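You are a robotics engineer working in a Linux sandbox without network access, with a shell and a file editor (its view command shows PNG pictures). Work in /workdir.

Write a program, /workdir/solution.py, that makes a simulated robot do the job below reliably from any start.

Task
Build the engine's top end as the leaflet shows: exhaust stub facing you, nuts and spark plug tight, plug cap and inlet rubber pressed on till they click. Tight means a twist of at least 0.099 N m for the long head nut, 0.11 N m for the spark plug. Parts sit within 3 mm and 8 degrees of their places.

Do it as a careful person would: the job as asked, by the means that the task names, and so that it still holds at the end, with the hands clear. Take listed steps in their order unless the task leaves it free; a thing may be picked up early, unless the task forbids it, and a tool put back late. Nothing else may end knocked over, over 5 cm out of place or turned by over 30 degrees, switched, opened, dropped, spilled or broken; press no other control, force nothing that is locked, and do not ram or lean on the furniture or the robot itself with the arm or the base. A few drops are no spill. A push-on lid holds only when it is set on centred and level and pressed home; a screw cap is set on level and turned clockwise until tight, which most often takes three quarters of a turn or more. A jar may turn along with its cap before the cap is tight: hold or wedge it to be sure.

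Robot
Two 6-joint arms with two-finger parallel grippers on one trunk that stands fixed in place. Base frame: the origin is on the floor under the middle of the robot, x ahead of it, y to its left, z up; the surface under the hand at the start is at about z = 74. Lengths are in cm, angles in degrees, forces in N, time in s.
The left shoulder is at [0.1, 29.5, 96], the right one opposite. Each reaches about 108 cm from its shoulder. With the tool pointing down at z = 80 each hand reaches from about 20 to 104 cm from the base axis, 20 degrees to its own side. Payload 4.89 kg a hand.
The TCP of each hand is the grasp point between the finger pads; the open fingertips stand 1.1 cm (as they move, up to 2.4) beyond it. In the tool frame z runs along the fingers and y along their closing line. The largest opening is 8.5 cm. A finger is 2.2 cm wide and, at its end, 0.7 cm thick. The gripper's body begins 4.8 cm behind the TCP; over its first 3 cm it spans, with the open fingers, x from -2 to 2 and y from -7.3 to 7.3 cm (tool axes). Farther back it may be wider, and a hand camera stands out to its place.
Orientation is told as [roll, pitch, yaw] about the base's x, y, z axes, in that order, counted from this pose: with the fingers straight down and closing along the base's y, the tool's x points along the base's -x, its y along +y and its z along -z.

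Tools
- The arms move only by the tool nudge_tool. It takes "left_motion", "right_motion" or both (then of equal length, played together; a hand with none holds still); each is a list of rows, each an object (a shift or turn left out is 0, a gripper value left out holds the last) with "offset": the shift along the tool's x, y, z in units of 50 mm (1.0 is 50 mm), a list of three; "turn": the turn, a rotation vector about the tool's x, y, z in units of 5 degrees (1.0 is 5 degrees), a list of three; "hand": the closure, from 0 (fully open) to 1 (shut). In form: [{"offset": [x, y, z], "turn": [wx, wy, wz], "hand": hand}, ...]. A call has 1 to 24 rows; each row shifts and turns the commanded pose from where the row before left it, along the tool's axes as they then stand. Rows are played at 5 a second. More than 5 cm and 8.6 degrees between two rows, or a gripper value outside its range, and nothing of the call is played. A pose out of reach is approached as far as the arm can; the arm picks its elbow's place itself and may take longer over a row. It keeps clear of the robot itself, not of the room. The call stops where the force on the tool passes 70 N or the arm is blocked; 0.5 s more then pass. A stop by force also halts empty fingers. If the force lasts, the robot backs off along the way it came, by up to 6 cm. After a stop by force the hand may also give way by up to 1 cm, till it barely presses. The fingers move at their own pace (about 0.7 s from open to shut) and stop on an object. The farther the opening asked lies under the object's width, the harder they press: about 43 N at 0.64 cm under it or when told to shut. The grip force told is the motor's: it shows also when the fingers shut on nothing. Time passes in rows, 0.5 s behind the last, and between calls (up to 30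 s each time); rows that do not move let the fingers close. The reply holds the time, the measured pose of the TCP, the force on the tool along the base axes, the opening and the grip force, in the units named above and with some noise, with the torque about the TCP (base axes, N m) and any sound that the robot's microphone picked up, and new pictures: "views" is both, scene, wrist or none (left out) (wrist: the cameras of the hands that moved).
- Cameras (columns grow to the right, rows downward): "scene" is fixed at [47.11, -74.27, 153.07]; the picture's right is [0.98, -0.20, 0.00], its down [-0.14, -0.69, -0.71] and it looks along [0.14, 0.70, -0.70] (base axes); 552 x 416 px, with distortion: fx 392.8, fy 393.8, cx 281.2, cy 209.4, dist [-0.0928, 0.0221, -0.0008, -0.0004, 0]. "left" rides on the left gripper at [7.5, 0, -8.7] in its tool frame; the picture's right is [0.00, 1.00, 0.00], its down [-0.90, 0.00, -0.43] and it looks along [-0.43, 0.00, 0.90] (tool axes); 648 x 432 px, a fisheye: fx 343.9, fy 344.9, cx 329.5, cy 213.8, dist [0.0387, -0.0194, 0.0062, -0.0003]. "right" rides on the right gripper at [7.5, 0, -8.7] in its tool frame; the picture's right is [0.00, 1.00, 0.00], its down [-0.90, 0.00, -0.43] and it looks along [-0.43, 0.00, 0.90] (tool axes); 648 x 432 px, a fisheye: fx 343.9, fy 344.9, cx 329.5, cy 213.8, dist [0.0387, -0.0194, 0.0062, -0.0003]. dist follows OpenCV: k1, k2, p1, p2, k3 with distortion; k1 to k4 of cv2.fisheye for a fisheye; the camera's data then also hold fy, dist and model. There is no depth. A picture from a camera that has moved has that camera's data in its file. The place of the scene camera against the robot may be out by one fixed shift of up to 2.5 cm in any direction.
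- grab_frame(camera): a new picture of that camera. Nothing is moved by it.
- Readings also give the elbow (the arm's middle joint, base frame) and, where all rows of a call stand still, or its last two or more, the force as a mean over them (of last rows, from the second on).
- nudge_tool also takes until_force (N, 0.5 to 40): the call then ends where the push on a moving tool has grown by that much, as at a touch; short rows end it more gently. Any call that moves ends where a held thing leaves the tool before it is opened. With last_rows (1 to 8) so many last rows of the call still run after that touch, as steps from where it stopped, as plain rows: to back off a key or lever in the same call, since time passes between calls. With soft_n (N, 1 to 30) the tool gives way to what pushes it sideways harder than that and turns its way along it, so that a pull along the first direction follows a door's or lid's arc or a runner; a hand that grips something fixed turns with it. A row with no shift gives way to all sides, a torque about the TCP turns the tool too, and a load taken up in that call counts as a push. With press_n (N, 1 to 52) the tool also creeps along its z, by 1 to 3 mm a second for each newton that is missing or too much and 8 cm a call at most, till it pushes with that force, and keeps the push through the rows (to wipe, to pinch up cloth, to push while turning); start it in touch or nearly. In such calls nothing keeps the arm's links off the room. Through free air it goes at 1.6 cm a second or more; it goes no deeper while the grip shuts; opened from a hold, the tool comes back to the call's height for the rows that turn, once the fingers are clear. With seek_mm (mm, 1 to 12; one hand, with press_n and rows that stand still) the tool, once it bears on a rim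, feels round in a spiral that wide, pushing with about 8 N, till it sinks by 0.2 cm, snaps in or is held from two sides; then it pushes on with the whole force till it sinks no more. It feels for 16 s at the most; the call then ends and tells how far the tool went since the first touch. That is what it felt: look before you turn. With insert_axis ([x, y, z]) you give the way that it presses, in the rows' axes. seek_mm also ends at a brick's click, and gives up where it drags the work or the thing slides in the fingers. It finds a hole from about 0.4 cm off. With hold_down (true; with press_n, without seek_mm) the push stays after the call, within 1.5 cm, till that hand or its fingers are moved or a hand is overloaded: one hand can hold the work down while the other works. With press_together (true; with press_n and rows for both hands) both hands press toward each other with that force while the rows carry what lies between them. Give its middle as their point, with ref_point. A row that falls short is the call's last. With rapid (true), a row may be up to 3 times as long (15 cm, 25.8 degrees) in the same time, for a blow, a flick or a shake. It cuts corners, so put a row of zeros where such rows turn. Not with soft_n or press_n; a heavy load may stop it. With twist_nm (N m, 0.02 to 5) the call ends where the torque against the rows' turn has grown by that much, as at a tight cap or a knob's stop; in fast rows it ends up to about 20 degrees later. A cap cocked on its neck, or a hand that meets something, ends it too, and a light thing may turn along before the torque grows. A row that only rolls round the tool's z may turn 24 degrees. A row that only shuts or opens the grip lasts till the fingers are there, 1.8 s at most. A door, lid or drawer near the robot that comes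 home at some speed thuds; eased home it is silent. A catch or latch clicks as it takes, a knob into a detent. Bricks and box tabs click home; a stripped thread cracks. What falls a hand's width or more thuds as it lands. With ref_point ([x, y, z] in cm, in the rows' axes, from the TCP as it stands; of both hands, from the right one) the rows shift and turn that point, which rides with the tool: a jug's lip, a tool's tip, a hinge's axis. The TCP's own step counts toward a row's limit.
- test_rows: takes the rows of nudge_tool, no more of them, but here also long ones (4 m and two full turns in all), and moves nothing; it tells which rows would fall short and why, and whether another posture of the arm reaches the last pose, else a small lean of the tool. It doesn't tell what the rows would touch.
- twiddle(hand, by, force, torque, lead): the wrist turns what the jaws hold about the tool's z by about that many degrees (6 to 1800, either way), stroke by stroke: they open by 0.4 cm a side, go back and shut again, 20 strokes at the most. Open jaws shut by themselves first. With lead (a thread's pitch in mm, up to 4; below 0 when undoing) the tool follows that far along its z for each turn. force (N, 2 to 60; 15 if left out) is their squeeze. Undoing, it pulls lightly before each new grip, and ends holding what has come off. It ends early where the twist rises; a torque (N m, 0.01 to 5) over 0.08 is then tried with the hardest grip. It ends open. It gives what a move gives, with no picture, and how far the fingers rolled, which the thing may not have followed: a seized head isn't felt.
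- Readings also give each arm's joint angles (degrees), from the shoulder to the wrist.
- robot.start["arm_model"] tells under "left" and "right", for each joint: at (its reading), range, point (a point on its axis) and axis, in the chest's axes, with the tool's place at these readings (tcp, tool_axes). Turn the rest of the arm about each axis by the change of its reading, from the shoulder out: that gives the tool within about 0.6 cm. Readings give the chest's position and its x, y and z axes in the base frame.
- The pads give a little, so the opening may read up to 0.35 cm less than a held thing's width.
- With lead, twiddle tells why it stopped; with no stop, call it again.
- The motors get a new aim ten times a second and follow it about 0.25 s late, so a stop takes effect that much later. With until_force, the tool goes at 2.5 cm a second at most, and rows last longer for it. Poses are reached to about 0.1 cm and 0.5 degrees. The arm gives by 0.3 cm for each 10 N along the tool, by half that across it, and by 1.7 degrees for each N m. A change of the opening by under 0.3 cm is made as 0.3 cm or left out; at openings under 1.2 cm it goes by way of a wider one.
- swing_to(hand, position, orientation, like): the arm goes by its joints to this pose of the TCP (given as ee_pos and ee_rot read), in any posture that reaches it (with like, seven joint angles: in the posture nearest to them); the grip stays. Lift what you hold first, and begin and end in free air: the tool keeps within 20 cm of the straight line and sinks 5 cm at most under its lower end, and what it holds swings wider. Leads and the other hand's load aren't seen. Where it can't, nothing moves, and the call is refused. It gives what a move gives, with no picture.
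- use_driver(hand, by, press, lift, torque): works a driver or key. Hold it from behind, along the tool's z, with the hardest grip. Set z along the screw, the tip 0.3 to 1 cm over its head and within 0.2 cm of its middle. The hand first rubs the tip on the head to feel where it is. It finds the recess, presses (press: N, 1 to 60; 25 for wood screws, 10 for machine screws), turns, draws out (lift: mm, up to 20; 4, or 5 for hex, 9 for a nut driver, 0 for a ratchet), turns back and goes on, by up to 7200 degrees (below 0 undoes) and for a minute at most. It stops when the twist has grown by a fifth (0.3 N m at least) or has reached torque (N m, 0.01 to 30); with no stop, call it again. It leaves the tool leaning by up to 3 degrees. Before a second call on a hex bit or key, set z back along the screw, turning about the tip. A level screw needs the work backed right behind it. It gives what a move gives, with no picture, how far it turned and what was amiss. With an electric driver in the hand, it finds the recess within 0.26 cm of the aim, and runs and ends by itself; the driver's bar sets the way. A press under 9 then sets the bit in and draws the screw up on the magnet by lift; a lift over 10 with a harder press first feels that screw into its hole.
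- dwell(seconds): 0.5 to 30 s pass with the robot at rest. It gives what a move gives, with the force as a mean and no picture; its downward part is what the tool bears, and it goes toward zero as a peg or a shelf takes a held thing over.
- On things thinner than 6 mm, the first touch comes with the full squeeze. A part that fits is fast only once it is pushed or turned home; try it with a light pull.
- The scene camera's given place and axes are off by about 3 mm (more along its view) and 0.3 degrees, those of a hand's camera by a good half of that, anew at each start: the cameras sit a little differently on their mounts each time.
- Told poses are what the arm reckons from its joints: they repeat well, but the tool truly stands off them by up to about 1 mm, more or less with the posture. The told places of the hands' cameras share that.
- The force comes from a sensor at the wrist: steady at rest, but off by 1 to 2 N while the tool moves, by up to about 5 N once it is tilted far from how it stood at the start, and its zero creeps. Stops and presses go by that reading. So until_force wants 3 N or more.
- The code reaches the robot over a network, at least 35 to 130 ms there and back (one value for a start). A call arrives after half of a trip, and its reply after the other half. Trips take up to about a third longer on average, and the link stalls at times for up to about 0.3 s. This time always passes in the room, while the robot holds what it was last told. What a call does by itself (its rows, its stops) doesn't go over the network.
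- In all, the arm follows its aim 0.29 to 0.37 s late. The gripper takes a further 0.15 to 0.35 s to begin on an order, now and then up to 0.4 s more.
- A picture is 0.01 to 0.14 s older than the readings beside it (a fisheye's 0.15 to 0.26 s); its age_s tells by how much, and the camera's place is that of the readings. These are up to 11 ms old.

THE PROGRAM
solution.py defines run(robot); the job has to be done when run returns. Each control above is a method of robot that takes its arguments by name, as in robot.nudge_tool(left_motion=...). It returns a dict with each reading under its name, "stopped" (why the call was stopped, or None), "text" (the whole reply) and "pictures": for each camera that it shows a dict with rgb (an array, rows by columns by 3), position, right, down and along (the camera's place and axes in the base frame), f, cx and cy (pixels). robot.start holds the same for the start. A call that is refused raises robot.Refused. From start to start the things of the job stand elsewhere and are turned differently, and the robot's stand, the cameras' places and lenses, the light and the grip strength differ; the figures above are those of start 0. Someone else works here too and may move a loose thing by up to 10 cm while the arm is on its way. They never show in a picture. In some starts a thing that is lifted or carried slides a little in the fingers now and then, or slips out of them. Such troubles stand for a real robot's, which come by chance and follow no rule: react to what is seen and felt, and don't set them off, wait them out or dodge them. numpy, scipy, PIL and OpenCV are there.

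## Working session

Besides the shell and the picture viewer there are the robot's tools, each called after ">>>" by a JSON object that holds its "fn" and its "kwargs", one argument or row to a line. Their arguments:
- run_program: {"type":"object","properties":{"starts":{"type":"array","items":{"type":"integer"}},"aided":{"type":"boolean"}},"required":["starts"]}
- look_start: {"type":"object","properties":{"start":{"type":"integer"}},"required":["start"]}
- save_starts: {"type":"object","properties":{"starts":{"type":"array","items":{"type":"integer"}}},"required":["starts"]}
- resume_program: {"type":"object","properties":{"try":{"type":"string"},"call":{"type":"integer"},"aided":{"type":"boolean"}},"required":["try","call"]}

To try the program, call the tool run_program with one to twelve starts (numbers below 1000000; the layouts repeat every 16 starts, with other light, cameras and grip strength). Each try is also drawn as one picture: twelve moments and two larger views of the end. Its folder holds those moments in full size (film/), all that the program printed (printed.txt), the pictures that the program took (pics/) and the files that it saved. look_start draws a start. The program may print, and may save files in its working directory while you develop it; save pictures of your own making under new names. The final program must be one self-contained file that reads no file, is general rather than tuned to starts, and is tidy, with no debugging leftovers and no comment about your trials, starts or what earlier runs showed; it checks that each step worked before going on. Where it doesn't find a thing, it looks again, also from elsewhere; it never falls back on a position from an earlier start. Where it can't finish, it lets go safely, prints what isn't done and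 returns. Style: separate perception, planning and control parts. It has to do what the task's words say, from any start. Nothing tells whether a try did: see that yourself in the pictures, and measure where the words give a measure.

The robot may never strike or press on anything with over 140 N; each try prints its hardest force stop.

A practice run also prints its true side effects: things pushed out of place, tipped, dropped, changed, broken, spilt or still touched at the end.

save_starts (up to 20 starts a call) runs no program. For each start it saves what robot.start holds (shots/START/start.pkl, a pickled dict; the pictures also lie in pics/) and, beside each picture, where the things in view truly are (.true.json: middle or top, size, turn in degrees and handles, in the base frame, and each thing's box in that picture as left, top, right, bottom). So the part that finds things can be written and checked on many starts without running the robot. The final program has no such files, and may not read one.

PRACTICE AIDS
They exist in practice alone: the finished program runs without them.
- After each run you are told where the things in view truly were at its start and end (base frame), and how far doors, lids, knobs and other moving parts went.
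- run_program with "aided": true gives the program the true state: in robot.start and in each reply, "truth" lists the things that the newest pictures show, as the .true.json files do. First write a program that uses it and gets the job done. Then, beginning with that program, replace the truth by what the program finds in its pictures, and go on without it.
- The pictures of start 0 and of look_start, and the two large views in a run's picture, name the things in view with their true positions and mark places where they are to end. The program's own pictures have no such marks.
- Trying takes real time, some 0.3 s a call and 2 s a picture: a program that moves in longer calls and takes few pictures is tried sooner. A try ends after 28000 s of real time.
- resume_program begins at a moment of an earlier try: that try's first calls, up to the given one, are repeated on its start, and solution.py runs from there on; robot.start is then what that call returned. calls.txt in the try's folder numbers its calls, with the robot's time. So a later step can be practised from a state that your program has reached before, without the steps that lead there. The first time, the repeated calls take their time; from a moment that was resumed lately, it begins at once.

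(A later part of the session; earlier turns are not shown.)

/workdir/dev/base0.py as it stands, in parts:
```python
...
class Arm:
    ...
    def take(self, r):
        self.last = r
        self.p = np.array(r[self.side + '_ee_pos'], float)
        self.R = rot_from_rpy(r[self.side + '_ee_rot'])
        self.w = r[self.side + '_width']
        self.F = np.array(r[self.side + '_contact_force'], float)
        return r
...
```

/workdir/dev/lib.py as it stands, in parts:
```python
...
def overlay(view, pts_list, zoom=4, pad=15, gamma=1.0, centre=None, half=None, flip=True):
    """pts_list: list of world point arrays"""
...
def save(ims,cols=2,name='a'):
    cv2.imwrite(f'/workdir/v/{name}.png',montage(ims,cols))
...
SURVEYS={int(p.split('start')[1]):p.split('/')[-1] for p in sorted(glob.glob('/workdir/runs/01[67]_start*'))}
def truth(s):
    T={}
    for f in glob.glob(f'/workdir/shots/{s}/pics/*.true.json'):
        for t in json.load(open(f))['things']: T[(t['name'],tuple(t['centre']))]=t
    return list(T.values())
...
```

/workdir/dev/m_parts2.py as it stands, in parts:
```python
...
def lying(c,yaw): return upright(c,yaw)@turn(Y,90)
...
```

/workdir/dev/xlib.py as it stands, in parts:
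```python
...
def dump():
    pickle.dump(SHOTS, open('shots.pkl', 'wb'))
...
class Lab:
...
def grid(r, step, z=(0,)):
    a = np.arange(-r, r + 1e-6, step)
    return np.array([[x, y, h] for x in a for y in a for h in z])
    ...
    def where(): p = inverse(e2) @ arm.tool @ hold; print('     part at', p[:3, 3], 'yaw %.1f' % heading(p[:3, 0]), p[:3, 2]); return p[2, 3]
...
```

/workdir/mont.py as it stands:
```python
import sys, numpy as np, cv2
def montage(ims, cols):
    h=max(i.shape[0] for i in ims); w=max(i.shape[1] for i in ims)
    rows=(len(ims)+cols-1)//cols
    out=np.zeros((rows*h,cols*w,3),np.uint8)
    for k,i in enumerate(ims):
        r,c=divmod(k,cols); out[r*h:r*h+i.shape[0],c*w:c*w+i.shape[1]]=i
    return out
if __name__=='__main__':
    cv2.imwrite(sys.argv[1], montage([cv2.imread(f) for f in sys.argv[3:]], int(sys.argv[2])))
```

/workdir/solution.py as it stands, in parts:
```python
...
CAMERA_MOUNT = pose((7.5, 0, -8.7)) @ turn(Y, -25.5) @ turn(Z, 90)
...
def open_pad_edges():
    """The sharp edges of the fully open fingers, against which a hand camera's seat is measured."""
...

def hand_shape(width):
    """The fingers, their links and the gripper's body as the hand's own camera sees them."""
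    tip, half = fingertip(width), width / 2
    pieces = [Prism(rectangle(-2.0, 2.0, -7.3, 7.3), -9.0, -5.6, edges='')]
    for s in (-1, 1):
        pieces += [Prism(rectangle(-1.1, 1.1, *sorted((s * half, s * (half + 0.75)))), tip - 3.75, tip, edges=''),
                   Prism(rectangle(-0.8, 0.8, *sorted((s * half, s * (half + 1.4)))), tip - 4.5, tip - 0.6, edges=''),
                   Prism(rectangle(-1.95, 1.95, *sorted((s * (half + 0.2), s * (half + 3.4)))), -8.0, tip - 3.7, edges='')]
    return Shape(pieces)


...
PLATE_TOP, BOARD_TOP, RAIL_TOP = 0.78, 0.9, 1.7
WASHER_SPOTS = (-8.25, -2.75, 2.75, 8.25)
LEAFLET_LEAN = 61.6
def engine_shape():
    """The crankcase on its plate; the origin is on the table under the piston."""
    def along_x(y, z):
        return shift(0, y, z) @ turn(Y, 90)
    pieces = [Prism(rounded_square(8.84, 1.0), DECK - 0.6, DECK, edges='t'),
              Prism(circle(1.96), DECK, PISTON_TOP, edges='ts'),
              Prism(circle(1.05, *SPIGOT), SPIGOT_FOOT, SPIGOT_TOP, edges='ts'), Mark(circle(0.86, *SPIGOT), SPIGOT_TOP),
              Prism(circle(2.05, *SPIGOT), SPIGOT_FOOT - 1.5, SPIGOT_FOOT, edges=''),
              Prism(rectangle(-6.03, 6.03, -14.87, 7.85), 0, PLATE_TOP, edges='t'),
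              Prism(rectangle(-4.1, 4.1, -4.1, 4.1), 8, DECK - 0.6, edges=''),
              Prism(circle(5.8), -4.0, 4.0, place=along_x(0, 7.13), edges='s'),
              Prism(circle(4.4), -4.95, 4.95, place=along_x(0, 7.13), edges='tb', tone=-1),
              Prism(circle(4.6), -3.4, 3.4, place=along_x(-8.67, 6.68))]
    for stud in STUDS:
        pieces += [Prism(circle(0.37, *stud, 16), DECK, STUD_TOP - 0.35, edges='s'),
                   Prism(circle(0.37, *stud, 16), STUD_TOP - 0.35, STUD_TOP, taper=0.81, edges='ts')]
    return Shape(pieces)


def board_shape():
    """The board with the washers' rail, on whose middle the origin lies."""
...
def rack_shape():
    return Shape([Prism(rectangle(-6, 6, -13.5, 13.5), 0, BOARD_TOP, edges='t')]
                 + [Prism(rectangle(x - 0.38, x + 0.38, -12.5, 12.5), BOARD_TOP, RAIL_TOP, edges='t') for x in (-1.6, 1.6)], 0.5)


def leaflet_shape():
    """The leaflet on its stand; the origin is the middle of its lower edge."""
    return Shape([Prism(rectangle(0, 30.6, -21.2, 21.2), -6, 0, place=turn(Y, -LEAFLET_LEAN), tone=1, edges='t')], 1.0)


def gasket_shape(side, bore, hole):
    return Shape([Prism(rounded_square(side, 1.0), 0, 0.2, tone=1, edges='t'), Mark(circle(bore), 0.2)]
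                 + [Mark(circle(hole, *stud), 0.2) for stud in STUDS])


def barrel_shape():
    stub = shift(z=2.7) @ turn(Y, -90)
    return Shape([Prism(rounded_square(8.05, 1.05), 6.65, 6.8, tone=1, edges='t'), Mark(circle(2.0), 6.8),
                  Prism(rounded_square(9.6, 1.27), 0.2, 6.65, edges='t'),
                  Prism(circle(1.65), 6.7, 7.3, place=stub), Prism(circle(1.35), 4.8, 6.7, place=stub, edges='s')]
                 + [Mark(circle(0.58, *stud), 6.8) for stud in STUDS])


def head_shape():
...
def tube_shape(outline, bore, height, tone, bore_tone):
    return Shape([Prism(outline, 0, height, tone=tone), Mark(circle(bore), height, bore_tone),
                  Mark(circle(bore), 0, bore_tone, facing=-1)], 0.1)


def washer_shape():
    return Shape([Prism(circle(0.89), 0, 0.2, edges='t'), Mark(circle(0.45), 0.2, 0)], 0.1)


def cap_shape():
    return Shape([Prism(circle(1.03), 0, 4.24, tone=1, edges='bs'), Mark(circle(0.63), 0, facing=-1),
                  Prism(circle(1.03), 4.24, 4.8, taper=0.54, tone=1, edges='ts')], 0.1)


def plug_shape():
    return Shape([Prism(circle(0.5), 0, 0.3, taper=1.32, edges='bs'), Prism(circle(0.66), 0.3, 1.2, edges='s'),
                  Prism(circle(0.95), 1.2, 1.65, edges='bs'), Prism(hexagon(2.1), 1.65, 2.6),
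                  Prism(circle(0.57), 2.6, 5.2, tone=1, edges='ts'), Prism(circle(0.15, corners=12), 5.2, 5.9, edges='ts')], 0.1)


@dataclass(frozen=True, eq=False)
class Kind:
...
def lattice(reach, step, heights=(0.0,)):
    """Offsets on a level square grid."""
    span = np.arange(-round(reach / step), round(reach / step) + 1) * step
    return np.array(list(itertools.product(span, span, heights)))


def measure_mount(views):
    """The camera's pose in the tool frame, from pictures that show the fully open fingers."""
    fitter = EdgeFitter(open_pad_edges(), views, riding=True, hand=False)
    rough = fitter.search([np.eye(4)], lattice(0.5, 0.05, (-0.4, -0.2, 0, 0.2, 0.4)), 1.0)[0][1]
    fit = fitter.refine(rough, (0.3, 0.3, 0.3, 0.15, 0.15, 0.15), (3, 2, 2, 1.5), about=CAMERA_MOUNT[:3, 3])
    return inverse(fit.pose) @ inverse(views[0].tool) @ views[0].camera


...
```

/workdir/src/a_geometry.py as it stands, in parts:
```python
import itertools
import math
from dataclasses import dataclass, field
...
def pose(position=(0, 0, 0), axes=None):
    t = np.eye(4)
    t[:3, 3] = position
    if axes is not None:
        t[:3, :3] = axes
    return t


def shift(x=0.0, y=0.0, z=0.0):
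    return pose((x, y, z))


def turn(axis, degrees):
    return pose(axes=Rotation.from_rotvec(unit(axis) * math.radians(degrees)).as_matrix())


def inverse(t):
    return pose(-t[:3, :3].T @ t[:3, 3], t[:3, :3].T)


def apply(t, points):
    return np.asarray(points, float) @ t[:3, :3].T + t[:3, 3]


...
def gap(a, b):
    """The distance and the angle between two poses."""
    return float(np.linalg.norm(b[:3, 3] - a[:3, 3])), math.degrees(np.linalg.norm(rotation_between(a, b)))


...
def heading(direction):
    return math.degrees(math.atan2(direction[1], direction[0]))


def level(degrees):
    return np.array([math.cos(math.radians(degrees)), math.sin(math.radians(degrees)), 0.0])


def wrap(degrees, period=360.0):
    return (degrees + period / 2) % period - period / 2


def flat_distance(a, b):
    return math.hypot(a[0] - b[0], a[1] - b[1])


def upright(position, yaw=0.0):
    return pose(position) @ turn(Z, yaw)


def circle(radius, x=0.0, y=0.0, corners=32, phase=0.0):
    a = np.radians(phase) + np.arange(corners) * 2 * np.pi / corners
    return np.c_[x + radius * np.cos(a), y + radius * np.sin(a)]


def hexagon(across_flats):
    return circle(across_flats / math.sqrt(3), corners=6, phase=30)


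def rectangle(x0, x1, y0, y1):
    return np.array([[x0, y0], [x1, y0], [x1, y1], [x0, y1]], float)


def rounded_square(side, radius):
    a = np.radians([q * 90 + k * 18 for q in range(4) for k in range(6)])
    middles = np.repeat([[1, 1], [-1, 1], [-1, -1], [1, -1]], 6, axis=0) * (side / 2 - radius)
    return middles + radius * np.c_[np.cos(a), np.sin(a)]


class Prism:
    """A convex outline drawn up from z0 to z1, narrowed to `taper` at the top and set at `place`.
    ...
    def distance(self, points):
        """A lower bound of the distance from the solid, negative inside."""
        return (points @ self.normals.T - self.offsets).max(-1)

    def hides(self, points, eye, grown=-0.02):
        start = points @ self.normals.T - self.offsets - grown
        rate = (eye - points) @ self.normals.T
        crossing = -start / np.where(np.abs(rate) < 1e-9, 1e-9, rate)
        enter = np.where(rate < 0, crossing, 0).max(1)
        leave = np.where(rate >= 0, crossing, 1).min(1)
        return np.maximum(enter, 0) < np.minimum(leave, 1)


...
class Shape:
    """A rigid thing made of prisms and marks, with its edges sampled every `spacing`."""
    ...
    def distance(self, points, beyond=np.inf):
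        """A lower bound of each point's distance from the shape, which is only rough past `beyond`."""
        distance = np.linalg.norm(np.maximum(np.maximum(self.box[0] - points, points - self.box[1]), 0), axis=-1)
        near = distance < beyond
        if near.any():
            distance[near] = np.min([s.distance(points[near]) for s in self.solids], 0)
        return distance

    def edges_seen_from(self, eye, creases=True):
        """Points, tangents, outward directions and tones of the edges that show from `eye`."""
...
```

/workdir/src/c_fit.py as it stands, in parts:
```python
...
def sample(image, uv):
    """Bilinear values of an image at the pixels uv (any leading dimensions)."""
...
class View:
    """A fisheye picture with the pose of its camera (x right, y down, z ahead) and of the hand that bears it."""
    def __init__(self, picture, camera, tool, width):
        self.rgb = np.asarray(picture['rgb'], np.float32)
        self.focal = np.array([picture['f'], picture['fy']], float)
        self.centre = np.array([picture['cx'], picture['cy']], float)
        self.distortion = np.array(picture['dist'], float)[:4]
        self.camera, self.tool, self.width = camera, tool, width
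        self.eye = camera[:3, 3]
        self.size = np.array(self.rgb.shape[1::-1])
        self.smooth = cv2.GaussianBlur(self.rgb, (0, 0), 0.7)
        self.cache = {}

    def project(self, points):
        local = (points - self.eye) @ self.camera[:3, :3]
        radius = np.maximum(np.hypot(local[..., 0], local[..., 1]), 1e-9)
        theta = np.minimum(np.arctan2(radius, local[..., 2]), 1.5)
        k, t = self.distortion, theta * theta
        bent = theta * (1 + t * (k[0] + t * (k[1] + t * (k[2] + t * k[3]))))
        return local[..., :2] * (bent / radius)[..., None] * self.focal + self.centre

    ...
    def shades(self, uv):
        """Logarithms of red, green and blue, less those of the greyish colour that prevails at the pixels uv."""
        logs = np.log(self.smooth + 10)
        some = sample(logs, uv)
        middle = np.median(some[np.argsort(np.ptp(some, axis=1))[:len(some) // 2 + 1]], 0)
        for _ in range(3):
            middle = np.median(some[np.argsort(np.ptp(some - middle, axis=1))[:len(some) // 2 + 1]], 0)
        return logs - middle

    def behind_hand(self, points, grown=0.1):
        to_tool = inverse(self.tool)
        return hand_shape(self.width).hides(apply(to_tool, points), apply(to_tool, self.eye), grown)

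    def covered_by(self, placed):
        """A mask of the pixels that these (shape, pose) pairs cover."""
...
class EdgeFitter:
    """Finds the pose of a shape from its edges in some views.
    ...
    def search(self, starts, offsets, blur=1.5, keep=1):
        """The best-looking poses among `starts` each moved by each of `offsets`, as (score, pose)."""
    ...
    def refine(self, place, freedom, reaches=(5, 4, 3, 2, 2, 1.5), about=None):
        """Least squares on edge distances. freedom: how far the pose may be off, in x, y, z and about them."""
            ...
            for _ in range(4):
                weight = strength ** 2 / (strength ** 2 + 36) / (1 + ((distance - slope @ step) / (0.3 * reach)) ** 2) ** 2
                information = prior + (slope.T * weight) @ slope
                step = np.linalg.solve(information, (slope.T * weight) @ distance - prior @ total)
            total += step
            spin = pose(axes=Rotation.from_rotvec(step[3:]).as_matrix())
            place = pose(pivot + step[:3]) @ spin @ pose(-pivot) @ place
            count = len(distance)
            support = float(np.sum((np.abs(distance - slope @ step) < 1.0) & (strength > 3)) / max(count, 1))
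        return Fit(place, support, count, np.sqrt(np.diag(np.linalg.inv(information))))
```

```bash
cd /workdir; python3 - <<'E'
s=open('src/a_geometry.py').read()
s=s.replace('import itertools\n','import functools\nimport itertools\n')
s=s.replace('''def circle(radius''','''def ramp(values, low, high):
    return np.clip((values - low) / (high - low), 0, 1)


def circle(radius''',1)
s=s.replace('''    def hides(self, points, eye, grown=-0.02):
        hidden =''','''    @functools.cached_property
    def relief(self):
        """The same shape without the low slab that other things may lie on."""
        return Shape([solid for solid in self.solids if solid.high[:, 2].max() > 1.0], 5.0)

    def hides(self, points, eye, grown=-0.02):
        hidden =''')
open('src/a_geometry.py','w').write(s)
s=open('src/b_shapes.py').read()
s=s.replace('def hand_shape(width):','@functools.lru_cache(maxsize=None)\ndef hand_shape(width):')
a=s.index('@dataclass(frozen=True, eq=False)')
s=s[:a]+'''def lying(length, radius):
    """The pose of a rod that lies along x, from the spot under its middle."""
    return shift(z=radius) @ turn(Y, 90) @ shift(z=-length / 2)


@dataclass(frozen=True, eq=False)
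class Kind:
    """A sort of thing. Its origin is the middle of the end that goes on first, and z points up once it is fitted."""
    name: str
    shape: Shape
    cue: callable                     # how like it a colour (light, red, yellow) is, from 0 to 1
    patch: np.ndarray                 # the outline of that colour from above ...
    patch_height: float               # ... at this height
    period: float = 360.0             # it looks the same when turned by this much; 0 if it is round
    height: float = 0.0
    radius: float = 0.0               # given for the small things, which may lie on their sides
    tint: tuple = (0.33, 0.34, 0.33)
    slab: np.ndarray = None           # the outline of a low top that other things may lie on


def bright(light, red, yellow):
    return ramp(light, 0.1, 0.5) * ramp(-yellow, -0.12, 0.02)


def dark(light, red, yellow):
    return ramp(-light, 0.1, 0.8) * ramp(yellow, -0.28, -0.14)


def wooden(light, red, yellow):
    return ramp(np.maximum(yellow, -red), 0.05, 0.14) * ramp(light, -0.15, 0.05)


PLATE = rectangle(-6.03, 6.03, -14.87, 7.85)
ENGINE = Kind('crankcase', engine_shape(), lambda light, red, yellow: ramp(-red - yellow, 0.25, 0.5), PLATE, PLATE_TOP)
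BOARD = Kind('washer board', board_shape(), wooden, rectangle(-10.5, 18.55, -12, 12), BOARD_TOP)
RACK = Kind('gasket rack', rack_shape(), wooden, rectangle(-6, 6, -13.5, 13.5), BOARD_TOP, 180)
LEAFLET = Kind('leaflet', leaflet_shape(), bright, rectangle(0, 6, -21.2, 21.2), 0.3)
GREEN = Kind('green gasket', gasket_shape(8.8, 2.15, 0.635), lambda light, red, yellow: ramp(0.7 * yellow - red, 0.2, 0.4),
             rounded_square(8.8, 1), 0.2, 90, 0.2, tint=(-1, 1, 0))
COPPER = Kind('copper gasket', gasket_shape(8.0, 2.05, 0.446),
              lambda light, red, yellow: ramp(red, 0.17, 0.32) * ramp(yellow - red, -0.15, 0),
              rounded_square(8, 1), 0.2, 90, 0.2, tint=(1, -0.7, -0.3))
BARREL = Kind('barrel', barrel_shape(), bright, rounded_square(8.05, 1), 6.8, 360, 6.8)
HEAD = Kind('head', head_shape(), bright, rounded_square(9.6, 1.2), 1.2, 180, 2.56)
WASHER = Kind('washer', washer_shape(), lambda light, red, yellow: ramp(light - 2 * yellow, -0.2, 0.6), circle(0.9), 0.2, 0, 0.2)
RUBBER = Kind('inlet rubber', tube_shape(circle(1.8), 1.23, 3.0, -1, 0), dark, circle(1.8), 1.8, 0, 3.0, 1.8)
DOWEL = Kind('dowel', tube_shape(circle(0.59), 0.425, 1.6, -1, 0), dark, circle(0.65), 0.8, 0, 1.6, 0.59)
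NUT = Kind('head nut', tube_shape(hexagon(1.3), 0.4, 2.8, 1, 0),
           lambda light, red, yellow: ramp(yellow - 1.5 * np.maximum(red - 0.12, 0), 0.24, 0.45),
           rectangle(-1.4, 1.4, -0.7, 0.7), 0.7, 60, 2.8, 0.65, (0.5, 0.5, -1))
PLUG = Kind('spark plug', plug_shape(), bright, rectangle(-1.7, 1.7, -0.6, 0.6), 1.1, 60, 5.9, 1.05)
CAP = Kind('plug cap', cap_shape(), lambda light, red, yellow: ramp(red, 0.45, 0.7),
           rectangle(-2.4, 2.4, -1, 1), 1.1, 0, 4.8, 1.03, (1, -0.5, -0.5))
'''
s=s.replace("    slab: np.ndarray = None           # the outline of a low top that other things may lie on\n","")
s=s.replace("PLATE = rectangle(-6.03, 6.03, -14.87, 7.85)\n","")
s=s.replace("WASHER_SPOTS =","PLATE = rectangle(-6.03, 6.03, -14.87, 7.85)\nWASHER_SPOTS =",1).replace("Prism(rectangle(-6.03, 6.03, -14.87, 7.85), 0","Prism(PLATE, 0")
open('src/b_shapes.py','w').write(s)
s=open('src/c_fit.py').read()
s=s.replace('''        """Logarithms of red, green and blue, less those of the greyish colour that prevails at the pixels uv."""''','''        """Light, red and yellow of each pixel, as log ratios to the greyish colour that prevails at the pixels uv."""''')
s=s.replace('''        return logs - middle
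''','''        return (logs - middle) @ np.array([[1 / 3, 1, 0.5], [1 / 3, -1, 0.5], [1 / 3, 0, -1]], np.float32)
''')
s=s.replace("self.camera, self.tool, self.width = camera, tool, width","self.camera, self.tool, self.width = camera, tool, round(width, 1)")
open('src/c_fit.py','w').write(s)
E
cat > src/d_find.py <<'E'


# ======================================================================================
# Perception: finding the things of the job
# ======================================================================================

def lattice(reach, step, heights=(0.0,)):
    """Offsets on a level square grid."""
    span = np.arange(-round(reach / step), round(reach / step) + 1) * step
    return np.array(list(itertools.product(span, span, heights)))


def measure_mount(views):
    """The camera's pose in the tool frame, from pictures that show the fully open fingers."""
    fitter = EdgeFitter(open_pad_edges(), views, riding=True, hand=False)
    rough = fitter.search([np.eye(4)], lattice(0.5, 0.05, (-0.4, -0.2, 0, 0.2, 0.4)), 1.0)[0][1]
    fit = fitter.refine(rough, (0.3, 0.3, 0.3, 0.15, 0.15, 0.15), (3, 2, 2, 1.5), about=CAMERA_MOUNT[:3, 3])
    return inverse(fit.pose) @ inverse(views[0].tool) @ views[0].camera


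@dataclass(eq=False)
class Thing:
    kind: Kind
    pose: np.ndarray
    belief: float = 1.0
    fitted: bool = False

    @property
    def middle(self):
        return apply(self.pose, (0, 0, self.kind.height / 2))


class World:
    """What is known of the table and the things on it."""

    def __init__(self, table):
        self.table, self.things = table, []

    def loose(self, kind):
        return [thing for thing in self.things if thing.kind is kind and not thing.fitted]

    def placed(self, without=()):
        return [(thing.kind.shape, thing.pose) for thing in self.things if thing not in without]

    def relief(self, without=()):
        """All that may hide a thing which lies on the table or on a slab."""
        return [(thing.kind.shape.relief if thing.kind in (ENGINE, BOARD, RACK) else thing.kind.shape, thing.pose)
                for thing in self.things if thing not in without]

    def floor(self, spots):
        """The height of the table, or of the slab on it, at these spots (x, y)."""
        spots = np.asarray(spots, float)[..., :2]
        heights = np.full(spots.shape[:-1], self.table)
        for thing in self.things:
            if thing.kind in (ENGINE, BOARD, RACK):
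                local = (spots - thing.pose[:2, 3]) @ thing.pose[:2, :2]
                on = np.all((local > thing.kind.patch.min(0)) & (local < thing.kind.patch.max(0)), -1)
                heights = np.where(on, self.table + thing.kind.patch_height, heights)
        return heights


class Mosaic:
    """Views laid onto a level grid, in which patches of a kind's colour are looked for."""

    STEP = 0.25

    def __init__(self, views, low, high, table):
        self.views = views
        self.grid = np.stack(np.meshgrid(*(np.arange(a, b, self.STEP) for a, b in zip(low, high)), indexing='ij'), -1)
        self.hands = [view.covered_by([(hand_shape(view.width), view.tool)]) for view in views]
        around = pose(np.r_[np.add(low, high) / 2, table])
        self.shades = []
        for view, hand in zip(views, self.hands):
            uv = view.project(apply(around, lattice(45, 1.5)))
            uv = uv[view.inside(uv) & (sample(hand, uv) == 0)]
            self.shades.append(view.shades(np.r_[uv, [view.centre]]))

    def layer(self, cue, heights, hiders):
        """The cue's mean over the views at these heights, and how well each cell is seen (0 to 1)."""
        points = np.dstack([self.grid, np.broadcast_to(heights, self.grid.shape[:2])])
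        total, seen = 0.0, 1e-6
        for view, hand, shades in zip(self.views, self.hands, self.shades):
            clear = 1 - cv2.dilate(hand | view.covered_by(hiders), np.ones((3, 3))).astype(np.float32)
            uv = view.project(points)
            weight = sample(clear, uv) * view.inside(uv) * (2000 / np.sum((points - view.eye) ** 2, -1)) ** 1.5
            total = total + weight * sample(cue(*shades.transpose(2, 0, 1)).astype(np.float32), uv)
            seen = seen + weight
        return (total / seen).astype(np.float32), (seen / (seen + 0.15)).astype(np.float32)

    def patches(self, kind, heights, hiders, most):
        """Where the kind's patch stands out most from its surroundings, as (contrast, x, y, yaw)."""
        layer, seen = self.layer(kind.cue, heights + kind.patch_height, hiders)
        size = np.linalg.norm(kind.patch, axis=1).max()
        rim = int(np.clip(0.5 * size, 0.75, 1.75) / self.STEP)
        half = int(size / self.STEP) + rim + 1
        yaws = [0] if len(kind.patch) > 30 else range(0, 360 if size > 15 else 180, 5 if size > 5 else 15)
        contrasts = []
        for yaw in yaws:
            corners = kind.patch @ turn(Z, yaw)[:2, :2].T / self.STEP + half
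            inside = cv2.fillConvexPoly(np.zeros((2 * half + 1,) * 2, np.float32),
                                        np.round(8 * corners[:, ::-1]).astype(np.int32), 1, shift=3)
            around = cv2.dilate(inside, cv2.getStructuringElement(cv2.MORPH_ELLIPSE, (2 * rim + 1,) * 2)) - inside
            within, beside = (cv2.filter2D(layer * seen, -1, k / k.sum()) / (cv2.filter2D(seen, -1, k / k.sum()) + slack)
                              for k, slack in ((inside, 0.15), (around, 0.01)))
            contrasts.append(within - beside)
        best, turned = np.max(contrasts, 0), np.take(yaws, np.argmax(contrasts, 0))
        tops = (best == ndimage.maximum_filter(best, int(max(size, 1.2) / self.STEP) * 2 - 1)) & (best > 0.04)
        return sorted(zip(best[tops], *self.grid[tops].T, turned[tops]), reverse=True)[:most]
E
cat >> dev/lib.py <<'E'
NAMES={'green base gasket':GREEN,'copper head gasket':COPPER,'cylinder barrel':BARREL,'cylinder head':HEAD,'dowel sleeve':DOWEL,'head washer':WASHER,'long head nut':NUT,'spark plug':PLUG,'red plug cap':CAP,'inlet rubber':RUBBER,'gasket rest':RACK,'leaflet':LEAFLET}
_SV={}
def cached_survey(s):
    if not _SV: _SV.update(pickle.load(open('/workdir/dev/surveys.pkl','rb')))
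    return [View(*a) for a in _SV[s][0]], _SV[s][1]
E
cat > /tmp/a.py <<'E'
exec(open('/workdir/dev/lib.py').read())
import time
for s in SURVEYS:
    vs,e=cached_survey(s); w=World(74.0); w.things.append(Thing(ENGINE,e)); t=time.time()
    m=Mosaic(vs,e[:2,3]+(-36,-64),e[:2,3]+(34,52),74); out=[]
    for k,rail in ((LEAFLET,0),(BOARD,0),(RACK,0),(BARREL,0),(HEAD,0),(GREEN,1.7),(COPPER,1.7)):
        p=m.patches(k,74+rail,w.relief(),3); tr=[np.array(x['centre']) for x in truth(s) if NAMES.get(x['name']) is k]
        out.append(k.name[:4]+' '+','.join('%.2f'%q[0]+('*' if any(flat_distance(q[1:],c)<2 for c in tr) else '') for q in p[:2])+(' (%.0f %.0f %d)'%(p[0][1]-e[0,3],p[0][2]-e[1,3],p[0][3]) if k in (LEAFLET,BOARD,RACK) else ''))
    print(s,*out,'%.1f'%(time.time()-t),sep='|')
E
python3 /tmp/a.py
```

```text
14|leaf 0.25,0.10 (27 1 185)|wash 0.81,0.37 (-3 -37 175)|gask 0.76,0.46 (9 25 175)|barr 0.58*,0.35|head 0.61*,0.31|gree 0.60*|copp 0.62*|9.1
5|leaf 0.23,0.23 (28 6 180)|wash 0.78,0.78 (-0 -34 180)|gask 0.65,0.43 (6 27 0)|barr 0.55*,0.39|head 0.56*,0.34|gree 0.57*|copp 0.31*|11.2
1|leaf 0.22,0.12 (21 -12 350)|wash 0.80,0.80 (0 -32 180)|gask 0.69,0.44 (8 24 175)|barr 0.57*,0.38|head 0.60*,0.30|gree 0.60*|copp 0.41*|8.5
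10|leaf 0.23,0.23 (28 -9 180)|wash 0.80,0.80 (-0 -34 180)|gask 0.71,0.44 (10 28 10)|barr 0.60*,0.36|head 0.49*,0.31|gree 0.60*|copp 0.63*|8.2
12|leaf 0.24,0.11 (21 1 5)|wash 0.73,0.36 (-9 -28 340)|gask 0.73,0.44 (11 26 5)|barr 0.56*,0.35|head 0.50*,0.30|gree 0.59*|copp 0.39*,0.09|8.0
16|leaf 0.19,0.19 (28 -1 180)|wash 0.75,0.30 (-1 -39 10)|gask 0.61,0.41 (5 27 15)|barr 0.53*,0.23|head 0.50*,0.21|gree 0.60*|copp 0.28*|8.1
18|leaf 0.26,0.26 (28 1 180)|wash 0.78,0.34 (5 -39 160)|gask 0.67,0.44 (10 28 175)|barr 0.57*,0.34|head 0.54*,0.30|gree 0.59*|copp 0.58*|8.3
20|leaf 0.22,0.22 (29 -10 270)|wash 0.78,0.78 (-0 -34 180)|gask 0.64,0.43 (6 28 5)|barr 0.55*,0.27|head 0.49*,0.25|gree 0.58*|copp 0.46*,0.08|8.2
23|leaf 0.24,0.24 (28 -9 180)|wash 0.78,0.36 (-1 -38 10)|gask 0.69,0.44 (7 25 175)|barr 0.59*,0.36|head 0.56*,0.31|gree 0.61*|copp 0.41*|8.1
25|leaf 0.26,0.09 (22 -8 5)|wash 0.67,0.67 (-0 -34 180)|gask 0.73,0.39 (8 26 165)|barr 0.50*,0.36|head 0.53*,0.32|gree 0.61*|copp 0.60*|8.0
27|leaf 0.21,0.21 (27 4 180)|wash 0.77,0.77 (-4 -33 180)|gask 0.63,0.44 (5 27 0)|barr 0.57*,0.38|head 0.56*,0.31|gree 0.58*|copp 0.34*|8.1
3|leaf 0.23,0.10 (22 -8 5)|wash 0.76,0.34 (-2 -32 5)|gask 0.66,0.44 (10 23 5)|barr 0.58*,0.35|head 0.57*,0.32|gree 0.59*|copp 0.43*|9.4
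6|leaf 0.16,0.16 (34 -24 270)|wash 0.73,0.73 (-0 -34 180)|gask 0.60,0.43 (3 28 10)|barr 0.32*,0.27|head 0.45*,0.22|gree 0.59*|copp 0.26*|10.7
8|leaf 0.26,0.26 (28 1 180)|wash 0.78,0.78 (-0 -34 180)|gask 0.68,0.48 (11 23 170)|barr 0.58*,0.38|head 0.63*,0.29|gree 0.59*|copp 0.53*|11.5
```

```bash
cd /workdir; python3 - <<'E'
s=open('src/d_find.py').read()
s=s.replace("        yaws = [0] if len(kind.patch) > 30 else range(0, 360 if size > 15 else 180, 5 if size > 5 else 15)\n","")
s=s.replace("        for yaw in yaws:\n            corners","        for yaw in kind.yaws:\n            corners").replace("np.take(yaws,","np.take(kind.yaws,")
s+='''

def rests(kind, world, x, y, yaw):
    """The poses in which a thing may rest on a level floor, with its patch at x, y and turned by about yaw."""
    floor = float(world.floor((x, y)))
    if not kind.radius:
        heights = [world.table] if kind.height == 0 else [floor] + [world.table + RAIL_TOP] * (kind.height < 0.5)
        turns = [0] if kind in (ENGINE, LEAFLET, WASHER) else np.arange(0, kind.period, kind.yaws[-1] + kind.yaws.step)
        return [upright((x, y, z), yaw + a) for z in heights for a in turns]
    turns = range(0, 180, 20) if len(kind.yaws) == 1 else (-12, 0, 12)
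    ends = (0, 180) if kind in (PLUG, CAP) else (0,)
    poses = [upright((x, y, floor), yaw + a + end) @ lying(kind.height, kind.radius) for a in turns for end in ends]
    return poses + [upright((x, y, floor), a) for a in {PLUG: (), NUT: (0, 20, 40)}.get(kind, (0,))]


def views_of(point, views, hiders, most):
    """The nearest views that show a point."""
    def shows(view):
        spot = np.array([point])
        return (view.inside(view.project(spot), 15)[0] and not view.behind_hand(spot)[0]
                and not any(shape.hides(apply(inverse(place), spot), apply(inverse(place), view.eye))[0] for shape, place in hiders))
    return sorted(filter(shows, views), key=lambda view: np.linalg.norm(view.eye - point))[:most]


def best_fit(fitter, starts, reach, freedom, heights=(0.0,)):
    """The best fit that grows from any of the starting poses, each of which may be off by `reach`."""
    pixel = np.mean([np.linalg.norm(view.eye - (view.tool @ starts[0] if fitter.riding else starts[0])[:3, 3]) / view.focal[0]
                     for view in fitter.views])
    blur = 1.5 if reach < 20 * pixel else 3.0
    rough = fitter.search(starts, lattice(reach, max(1.4 * blur * pixel, reach / 14), heights), blur, keep=3)
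    return max((fitter.refine(place, freedom) for score, place in rough if score > 0.8 * rough[0][0] - 1e-9),
               key=lambda fit: fit.support)


def fit_loose(kind, views, world, spot, reach, hiders):
    """Fits a thing that rests near spot (x, y, yaw): on a level floor, or leaning if that suits the pictures better."""
    fitter = EdgeFitter(kind.shape, views, kind.tint, hiders)
    fit = best_fit(fitter, rests(kind, world, *spot), reach, (0.5, 0.5, 0.03, 0.3, 0.3, 8))
    if kind.radius and fit.support < 0.85:
        middle = pose(apply(fit.pose, (0, 0, kind.height / 2)))
        along = heading(fit.pose[:3, 2])
        starts = [middle @ turn(level(along + a), lean) @ inverse(middle) @ fit.pose
                  for a in range(0, 360, 45 if fit.pose[2, 2] > 0.7 else 90) for lean in (10, 22)]
        leaning = best_fit(fitter, starts + [fit.pose], 0.5, (0.5, 0.5, 0.4, 8, 8, 8), (-0.6, -0.3, 0, 0.3, 0.6))
        if leaning.support > fit.support + 0.08:
            return leaning
    return fit


def detect(kind, mosaic, world, most):
    """Things that may be of this kind and are not known yet, the likeliest first."""
    ignored = [thing for thing in world.things if thing.kind in (BOARD, RACK) and kind.height < 0.5]
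    hiders = world.relief(ignored)
    heights = world.floor(mosaic.grid) if kind.radius else world.table + (RAIL_TOP if kind.height == 0.2 else 0)
    things = []
    for contrast, x, y, yaw in mosaic.patches(kind, heights, hiders, most):
        views = views_of((x, y, world.floor((x, y)) + kind.patch_height + 0.3), mosaic.views, hiders, 4)
        if views:
            fit = fit_loose(kind, views, world, (x, y, yaw), {ENGINE: 5, LEAFLET: 8}.get(kind, 1.2), hiders)
            things.append(Thing(kind, fit.pose, contrast * fit.support))
            things[-1].dbg = contrast, fit.support
    return sorted(things, key=lambda thing: -thing.belief)
'''
open('src/d_find.py','w').write(s)
s=open('src/b_shapes.py').read()
a=s.index("    period: float = 360.0")
s=s[:a]+'''    yaws: range                       # the turns in which that outline is tried
    period: float = 360.0             # the thing looks the same when turned by this much
    height: float = 0.0               # given for the parts
    radius: float = 0.0               # given for the small parts, which may lie on their sides
    tint: tuple = (0.33, 0.34, 0.33)  # the colour channel in which its edges' tones hold


def blue(light, red, yellow):
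    return ramp(-red - yellow, 0.25, 0.5)


def wooden(light, red, yellow):
    return ramp(np.maximum(yellow, -red), 0.05, 0.14) * ramp(light, -0.15, 0.05)


def bright(light, red, yellow):
    return ramp(light, 0.1, 0.5) * ramp(-yellow, -0.12, 0.02)


def steely(light, red, yellow):
    return ramp(light - 2 * yellow, -0.2, 0.6)


def dark(light, red, yellow):
    return ramp(-light, 0.1, 0.8) * ramp(yellow, -0.28, -0.14)


def green(light, red, yellow):
    return ramp(0.7 * yellow - red, 0.2, 0.4)


def orange(light, red, yellow):
    return ramp(red, 0.14, 0.3) * ramp(yellow - red, -0.15, 0)


def brassy(light, red, yellow):
    return ramp(yellow - 1.5 * np.maximum(red - 0.12, 0), 0.24, 0.45)


def scarlet(light, red, yellow):
    return ramp(red, 0.45, 0.7)


ROUND, SQUARE, OBLONG, FACING = range(1), range(0, 90, 6), range(0, 180, 15), range(-20, 21, 4)
ENGINE = Kind('crankcase', engine_shape(), blue, PLATE, PLATE_TOP, FACING)
LEAFLET = Kind('leaflet', leaflet_shape(), bright, rectangle(0, 2, -21.2, 21.2), 0.3, FACING)
BOARD = Kind('washer board', board_shape(), wooden, rectangle(-10.5, 18.55, -12, 12), BOARD_TOP, range(0, 360, 4))
RACK = Kind('gasket rack', rack_shape(), wooden, rectangle(-6, 6, -13.5, 13.5), BOARD_TOP, range(0, 180, 4), 180)
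GREEN = Kind('green gasket', gasket_shape(8.8, 2.15, 0.635), green, rounded_square(8.8, 1), 0.2, SQUARE, 90, 0.2, 0, (-1, 1, 0))
COPPER = Kind('copper gasket', gasket_shape(8.0, 2.05, 0.446), orange, rounded_square(8, 1), 0.2, SQUARE, 90, 0.2, 0,
              (1, -0.7, -0.3))
BARREL = Kind('barrel', barrel_shape(), bright, rounded_square(8.05, 1), 6.8, SQUARE, 360, 6.8)
HEAD = Kind('head', head_shape(), bright, rounded_square(9.6, 1.2), 1.2, SQUARE, 180, 2.56)
WASHER = Kind('washer', washer_shape(), steely, circle(0.9), 0.2, ROUND, 1, 0.2)
RUBBER = Kind('inlet rubber', tube_shape(circle(1.8), 1.23, 3.0, -1, 0), dark, circle(1.8), 1.8, ROUND, 1, 3.0, 1.8)
DOWEL = Kind('dowel', tube_shape(circle(0.59), 0.425, 1.6, -1, 0), dark, circle(0.65), 0.8, ROUND, 1, 1.6, 0.59)
NUT = Kind('head nut', tube_shape(hexagon(1.3), 0.4, 2.8, 1, 0), brassy, rectangle(-1.4, 1.4, -0.7, 0.7), 0.7, OBLONG, 60,
           2.8, 0.65, (0.5, 0.5, -1))
PLUG = Kind('spark plug', plug_shape(), bright, rectangle(-1.7, 1.7, -0.6, 0.6), 1.1, OBLONG, 60, 5.9, 1.05)
CAP = Kind('plug cap', cap_shape(), scarlet, rectangle(-2.4, 2.4, -1, 1), 1.1, OBLONG, 1, 4.8, 1.03, (1, -0.5, -0.5))
'''
open('src/b_shapes.py','w').write(s)
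E
cat > /tmp/a.py <<'E'
exec(open('/workdir/dev/lib.py').read())
import time
for s in [int(a) for a in sys.argv[1:]] or SURVEYS:
    vs,e=cached_survey(s); w=World(74.0); t=time.time()
    m=Mosaic(vs,e[:2,3]+(-36,-64),e[:2,3]+(34,52),74); out=[]
    for k,n,most in ((ENGINE,1,1),(LEAFLET,1,3),(BOARD,1,2),(RACK,1,2),(BARREL,1,2),(HEAD,1,2),(GREEN,1,2),(COPPER,1,2),(RUBBER,1,3),(CAP,1,2),(NUT,4,6),(PLUG,1,4),(WASHER,4,8),(DOWEL,2,6)):
        th=detect(k,m,w,most); w.things+=th[:n]; tr=[np.array(x['centre']) for x in truth(s) if NAMES.get(x['name']) is k]
        def err(q):
            c={BARREL:apply(q.pose,(-1.25,0,3.4)),LEAFLET:apply(q.pose,(9.6,0,13.3)),RACK:q.middle+.8*Z}.get(k,q.middle)
            d=min([np.linalg.norm(c-x) for x in tr],default=-1) if k is not ENGINE else gap(q.pose,e)[0]
            return '' if 0<=d<.3 or d<0 else '!%.1f'%d
        out.append(k.name.split()[-1][:4]+' '+','.join('%d%s'%(100*q.belief,err(q) if i<n else '') for i,q in enumerate(th[:n]))+'/'+','.join('%d'%(100*q.belief) for q in th[n:n+1]))
    pickle.dump([(q.kind.name,q.pose) for q in w.things],open(f'/tmp/world{s}.pkl','wb'))
    print(s,*out,'%.0fs'%(time.time()-t),sep='|',flush=True)
E
export OMP_NUM_THREADS=1; (python3 /tmp/a.py 14 5 1 10 12 16 18 > /tmp/o1 2>&1 &  python3 /tmp/a.py 20 23 25 27 3 6 8 >/tmp/o2 2>&1; wait); cat /tmp/o1 /tmp/o2
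```

```text
14|cran 16/|leaf 20/0|boar 49/13|rack 57/12|barr 50/5|head 52/|gask 58/|gask 58/|rubb 33/8|cap 58/|nut 51,50,50,50/3|plug 34/16|wash 48,47,46,45/8|dowe 23,19/18|34s
5|cran 15/|leaf 15/|boar 73/48|rack 39/9|barr 48/9|head 43/4|gask 49/|gask 19/|rubb 30/16|cap 53/|nut 41,38,30,29/4|plug 36/6|wash 35,35,34,32/8|dowe 28,20!0.3/18|34s
1|cran 16/|leaf 21/4|boar 73/46|rack 51/13|barr 51/7|head 43/2|gask 56/|gask 29/|rubb 40/19|cap 62/|nut 44,38,37,33!22.0/6|plug 40/7|wash 33,33,29,22/9|dowe 26!25.9,25/22|29s
10|cran 17/|leaf 20/1|boar 75/50|rack 55/12|barr 54/|head 38/|gask 55/|gask 53/|rubb 30/14|cap 65/|nut 53,48,46,44/6|plug 40/14|wash 38,36,36,34/10|dowe 25,21/19|32s
12|cran 16/|leaf 24/1|boar 68/17|rack 54/13|barr 52/|head 40/|gask 55/|gask 29/|rubb 43/18|cap 56/|nut 51,43,42,40/9|plug 37/12|wash 43,41,41,40/9|dowe 27,24/20|32s
16|cran 15/|leaf 16/3|boar 47/11|rack 44/10|barr 50/|head 42/|gask 57/|gask 21/|rubb 26/7|cap 58/|nut 45,41,40,38/8|plug 33/19|wash 35,34,29,29/14|dowe 27,23/14|31s
18|cran 17/|leaf 23/0|boar 47/16|rack 52/10|barr 54/6|head 42/|gask 57/|gask 49/|rubb 18/8|cap 59/|nut 47,44,43,36/5|plug 39/18|wash 33,33,30,29/9|dowe 25!18.2,24/23|33s
20|cran 13/|leaf 14/1|boar 69/48|rack 41/11|barr 48/5|head 38/|gask 51/|gask 33/|rubb 24/14|cap 45!0.5/|nut 47,42,41,33/4|plug 35/19|wash 29,28,27,24/12|dowe 25!0.3,22/18|34s
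23|cran 16/|leaf 24/1|boar 70/12|rack 53/9|barr 55/7|head 42/|gask 57/|gask 33/|rubb 18/17|cap 63/|nut 43,40,39,36/4|plug 38/16|wash 34,33,31,28/8|dowe 31!0.3,26/23|31s
25|cran 15/|leaf 23/2|boar 58/39|rack 55/10|barr 46/6|head 40/|gask 58/|gask 50/|rubb 15/14|cap 62/|nut 51,45,45,40/4|plug 20/16|wash 35,34,33,33/8|dowe 36!0.4,24/22|25s
27|cran 15/|leaf 15/3|boar 69/47|rack 50/12|barr 53/7|head 44/3|gask 54/|gask 18/|rubb 34/10|cap 57!0.3/|nut 46,39,38,16!15.6/8|plug 30/8|wash 33,33,33,31/8|dowe 27,24/24|34s
3|cran 15/|leaf 26/2|boar 67/13|rack 52/13|barr 53/6|head 44/|gask 57/|gask 32/|rubb 15/13|cap 64/|nut 52,46,42,41/3|plug 38/16|wash 31,30,29,26/9|dowe 27,23/16|32s
6|cran 14/|leaf 9/1|boar 68/42|rack 45/9|barr 31/5|head 33/|gask 53/|gask 17/|rubb 43/19|cap 56!0.4/|nut 50,46,44,36/3|plug 44/15|wash 43,43,41,40/10|dowe 15!0.3,15!1.1/14|31s
8|cran 18/|leaf 27/2|boar 73/47|rack 51/14|barr 53/8|head 52/|gask 57/|gask 45/|rubb 36/10|cap 64/|nut 48,45,43,40/4|plug 38/13|wash 34,32,29,26/14|dowe 32,29/19|37s
```

```bash
cd /workdir; cat > /tmp/b.py <<'E'
exec(open('/workdir/dev/lib.py').read())
K={k.name:k for k in list(NAMES.values())+[ENGINE,BOARD]}
ims=[]
for s in (1,18,23,25,6,27,3):
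    vs,e=cached_survey(s); w=World(74.0); all_=[Thing(K[n],p) for n,p in pickle.load(open(f'/tmp/world{s}.pkl','rb'))]
    m=Mosaic(vs,e[:2,3]+(-36,-64),e[:2,3]+(34,52),74)
    for k,n in ((RUBBER,3),(DOWEL,5)):
        i=[q.kind for q in all_].index(k); w.things=all_[:i]
        th=detect(k,m,w,n+1)[:n]
        for q in th+[None]*(n-len(th)):
            if q is None: ims.append(np.zeros((120,120,3),np.uint8)); continue
            v=(views_of(q.middle+.9*Z,vs,w.relief(),1) or vs)[0]
            im=overlay(v,[apply(q.pose,k.shape.edges_seen_from(apply(inverse(q.pose),v.eye))[0][::5])],2,centre=q.middle,half=30,gamma=.7,flip=False)
            im=cv2.resize(im,(120,120)); cv2.putText(im,'%d c%d s%d'%(s,100*q.dbg[0],100*q.dbg[1]),(1,11),0,.42,(0,255,255),1); ims.append(im)
save(ims,8)
E
python3 /tmp/b.py
```

```text
(no output)
```

View /workdir/v/a.png

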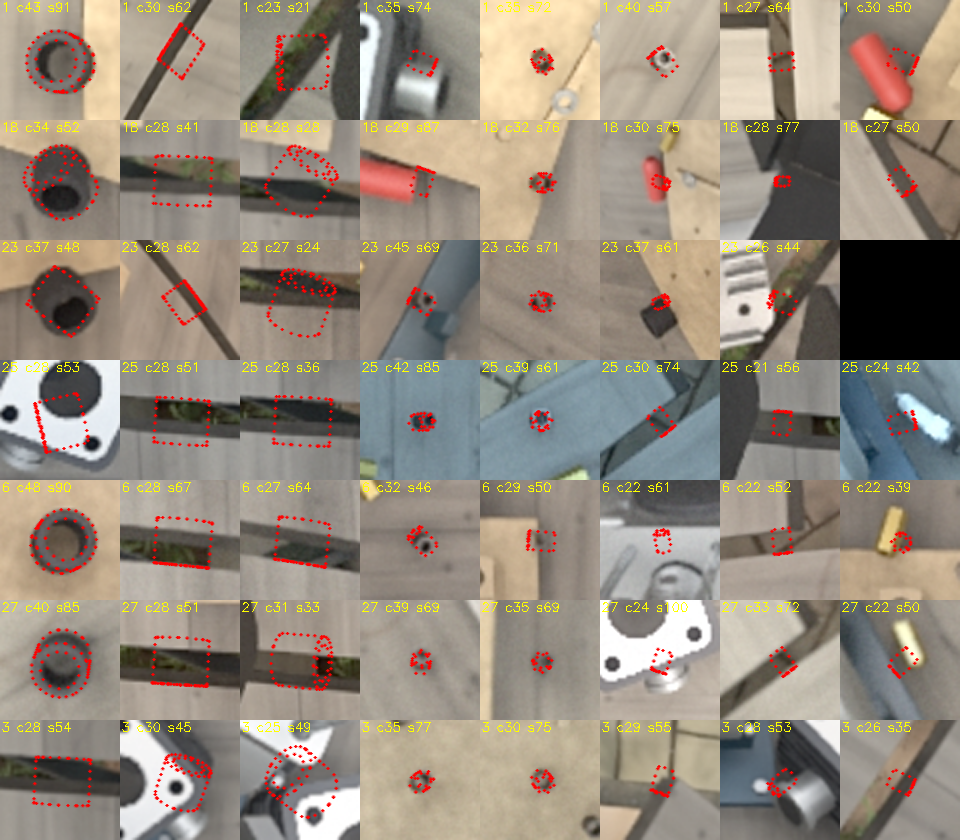

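```bash
cd /workdir; python3 - <<'E'
s=open('src/d_find.py').read()
a=s.index("        contrasts = []\n"); b=s.index("        best, turned =")
s=s[:a]+'''        bearings = np.degrees(np.arctan2(*np.mgrid[-half:half + 1, -half:half + 1]))
        bands = [np.abs(wrap(bearings - a, 180)) < 23 for a in (0, 45, 90, 135)] if kind.yaws is ROUND else [1]

        def mean(kernel, slack):
            kernel = kernel / kernel.sum()
            return cv2.filter2D(layer * seen, -1, kernel) / (cv2.filter2D(seen, -1, kernel) + slack)
        contrasts = []
        for yaw in kind.yaws:
            corners = kind.patch @ turn(Z, yaw)[:2, :2].T / self.STEP + half
            inside = cv2.fillConvexPoly(np.zeros(bearings.shape, np.float32), np.round(8 * corners[:, ::-1]).astype(np.int32), 1, shift=3)
            around = cv2.dilate(inside, cv2.getStructuringElement(cv2.MORPH_ELLIPSE, (2 * rim + 1,) * 2)) - inside
            contrasts.append(mean(inside, 0.15) - np.max([mean(around * band, 0.01) for band in bands], 0))
'''+s[b:]
a=s.index("def rests(kind"); b=s.index("def views_of(")
s=s[:a]+'''def rests(kind, world, x, y, yaw):
    """For each way in which a thing may rest on a level floor, its poses with its patch at x, y and turned by yaw."""
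    floor = float(world.floor((x, y)))
    if not kind.radius:
        heights = [world.table] if kind.height == 0 else [floor] + [world.table + RAIL_TOP] * (kind.height < 0.5)
        return [[upright((x, y, z), yaw + a) for z in heights for a in np.arange(0, kind.period, 90 if kind.yaws is SQUARE else 360)]]
    turns = range(0, 180, 20) if kind.yaws is ROUND else (-12, 0, 12)
    ends = (0, 180) if kind in (PLUG, CAP) else (0,)
    on_side = [upright((x, y, floor), yaw + a + end) @ lying(kind.height, kind.radius) for a in turns for end in ends]
    on_end = [upright((x, y, floor), a) for a in np.arange(0, kind.period, 20)]
    return [on_side] if kind is PLUG else [on_side, on_end]


'''+s[b:]
a=s.index("def fit_loose(kind"); b=s.index("def detect(")
s=s[:a]+'''def leanings(kind, place):
    """A pose tipped about its middle, a little and a little more, to all sides."""
    middle = pose(apply(place, (0, 0, kind.height / 2)))
    ways = range(0, 360, 45) if place[2, 2] > 0.7 else (heading(place[:3, 2]) + a for a in (90, 270))
    return [place] + [middle @ turn(level(way), lean) @ inverse(middle) @ place for way in ways for lean in (11, 23)]


def fit_loose(kind, views, world, spot, reach, hiders):
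    """Fits a thing that rests near spot (x, y, yaw): on a level floor, or leaning if that suits the pictures better."""
    fitter = EdgeFitter(kind.shape, views, kind.tint, hiders)
    fits = [best_fit(fitter, starts, reach, (0.5, 0.5, 0.03, 0.3, 0.3, 8)) for starts in rests(kind, world, *spot)]
    best = max(fits, key=lambda fit: fit.support)
    if kind.radius and best.support < 0.85:
        leaning = max((best_fit(fitter, leanings(kind, fit.pose), 0.6, (0.5, 0.5, 0.4, 8, 8, 8), (-0.6, -0.3, 0, 0.3, 0.6))
                       for fit in fits), key=lambda fit: fit.support)
        if leaning.support > best.support + 0.1 and leaning.pose[2, 3] > world.table:
            return leaning
    return best


'''+s[b:]
s=s.replace('''            things.append(Thing(kind, fit.pose, contrast * fit.support))
            things[-1].dbg = contrast, fit.support
''','''            thing = Thing(kind, fit.pose, contrast * fit.support)
            thing.dbg = contrast, fit.support
            if all(shape.distance(apply(inverse(place), [thing.middle]))[0] > 0.7 * kind.radius or not kind.radius for shape, place in hiders):
                things.append(thing)
''')
open('src/d_find.py','w').write(s)
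s=open('src/c_fit.py').read()
s=s.replace("/ max(count, 1))","/ (count + 5))")
open('src/c_fit.py','w').write(s)
s=open('src/b_shapes.py').read()
s=s.replace("tube_shape(circle(0.59), 0.425, 1.6, -1, 0)","tube_shape(circle(0.59), 0.425, 1.6, 0, 0)")
open('src/b_shapes.py','w').write(s)
E
cat > /tmp/c.py <<'E'
exec(open('/workdir/dev/lib.py').read())
K={k.name:k for k in list(NAMES.values())+[ENGINE,BOARD]}
ims=[]
for s in (25,3):
    vs,e=cached_survey(s); w=World(74.0); all_=[Thing(K[n],p) for n,p in pickle.load(open(f'/tmp/world{s}.pkl','rb'))]
    m=Mosaic(vs,e[:2,3]+(-36,-64),e[:2,3]+(34,52),74); w.things=all_[:8]
    l,seen=m.layer(dark,w.floor(m.grid)+1.8,w.relief()); print(np.round(m.patches(RUBBER,w.floor(m.grid),w.relief(),4),2).tolist())
    ims+=[cv2.cvtColor((a*255).astype(np.uint8)[::-1,::-1],cv2.COLOR_GRAY2BGR) for a in (l,seen)]
save(ims,2)
E
python3 /tmp/c.py
```

```text
[[0.21, 89.47, -21.75, 0.0], [0.18, 69.22, 20.75, 0.0], [0.14, 96.72, -37.0, 0.0], [0.11, 66.72, 15.75, 0.0]]
[[0.2, 65.27, -16.5, 0.0], [0.18, 65.02, 13.0, 0.0], [0.17, 66.52, 3.25, 0.0], [0.13, 96.27, 45.0, 0.0]]
```

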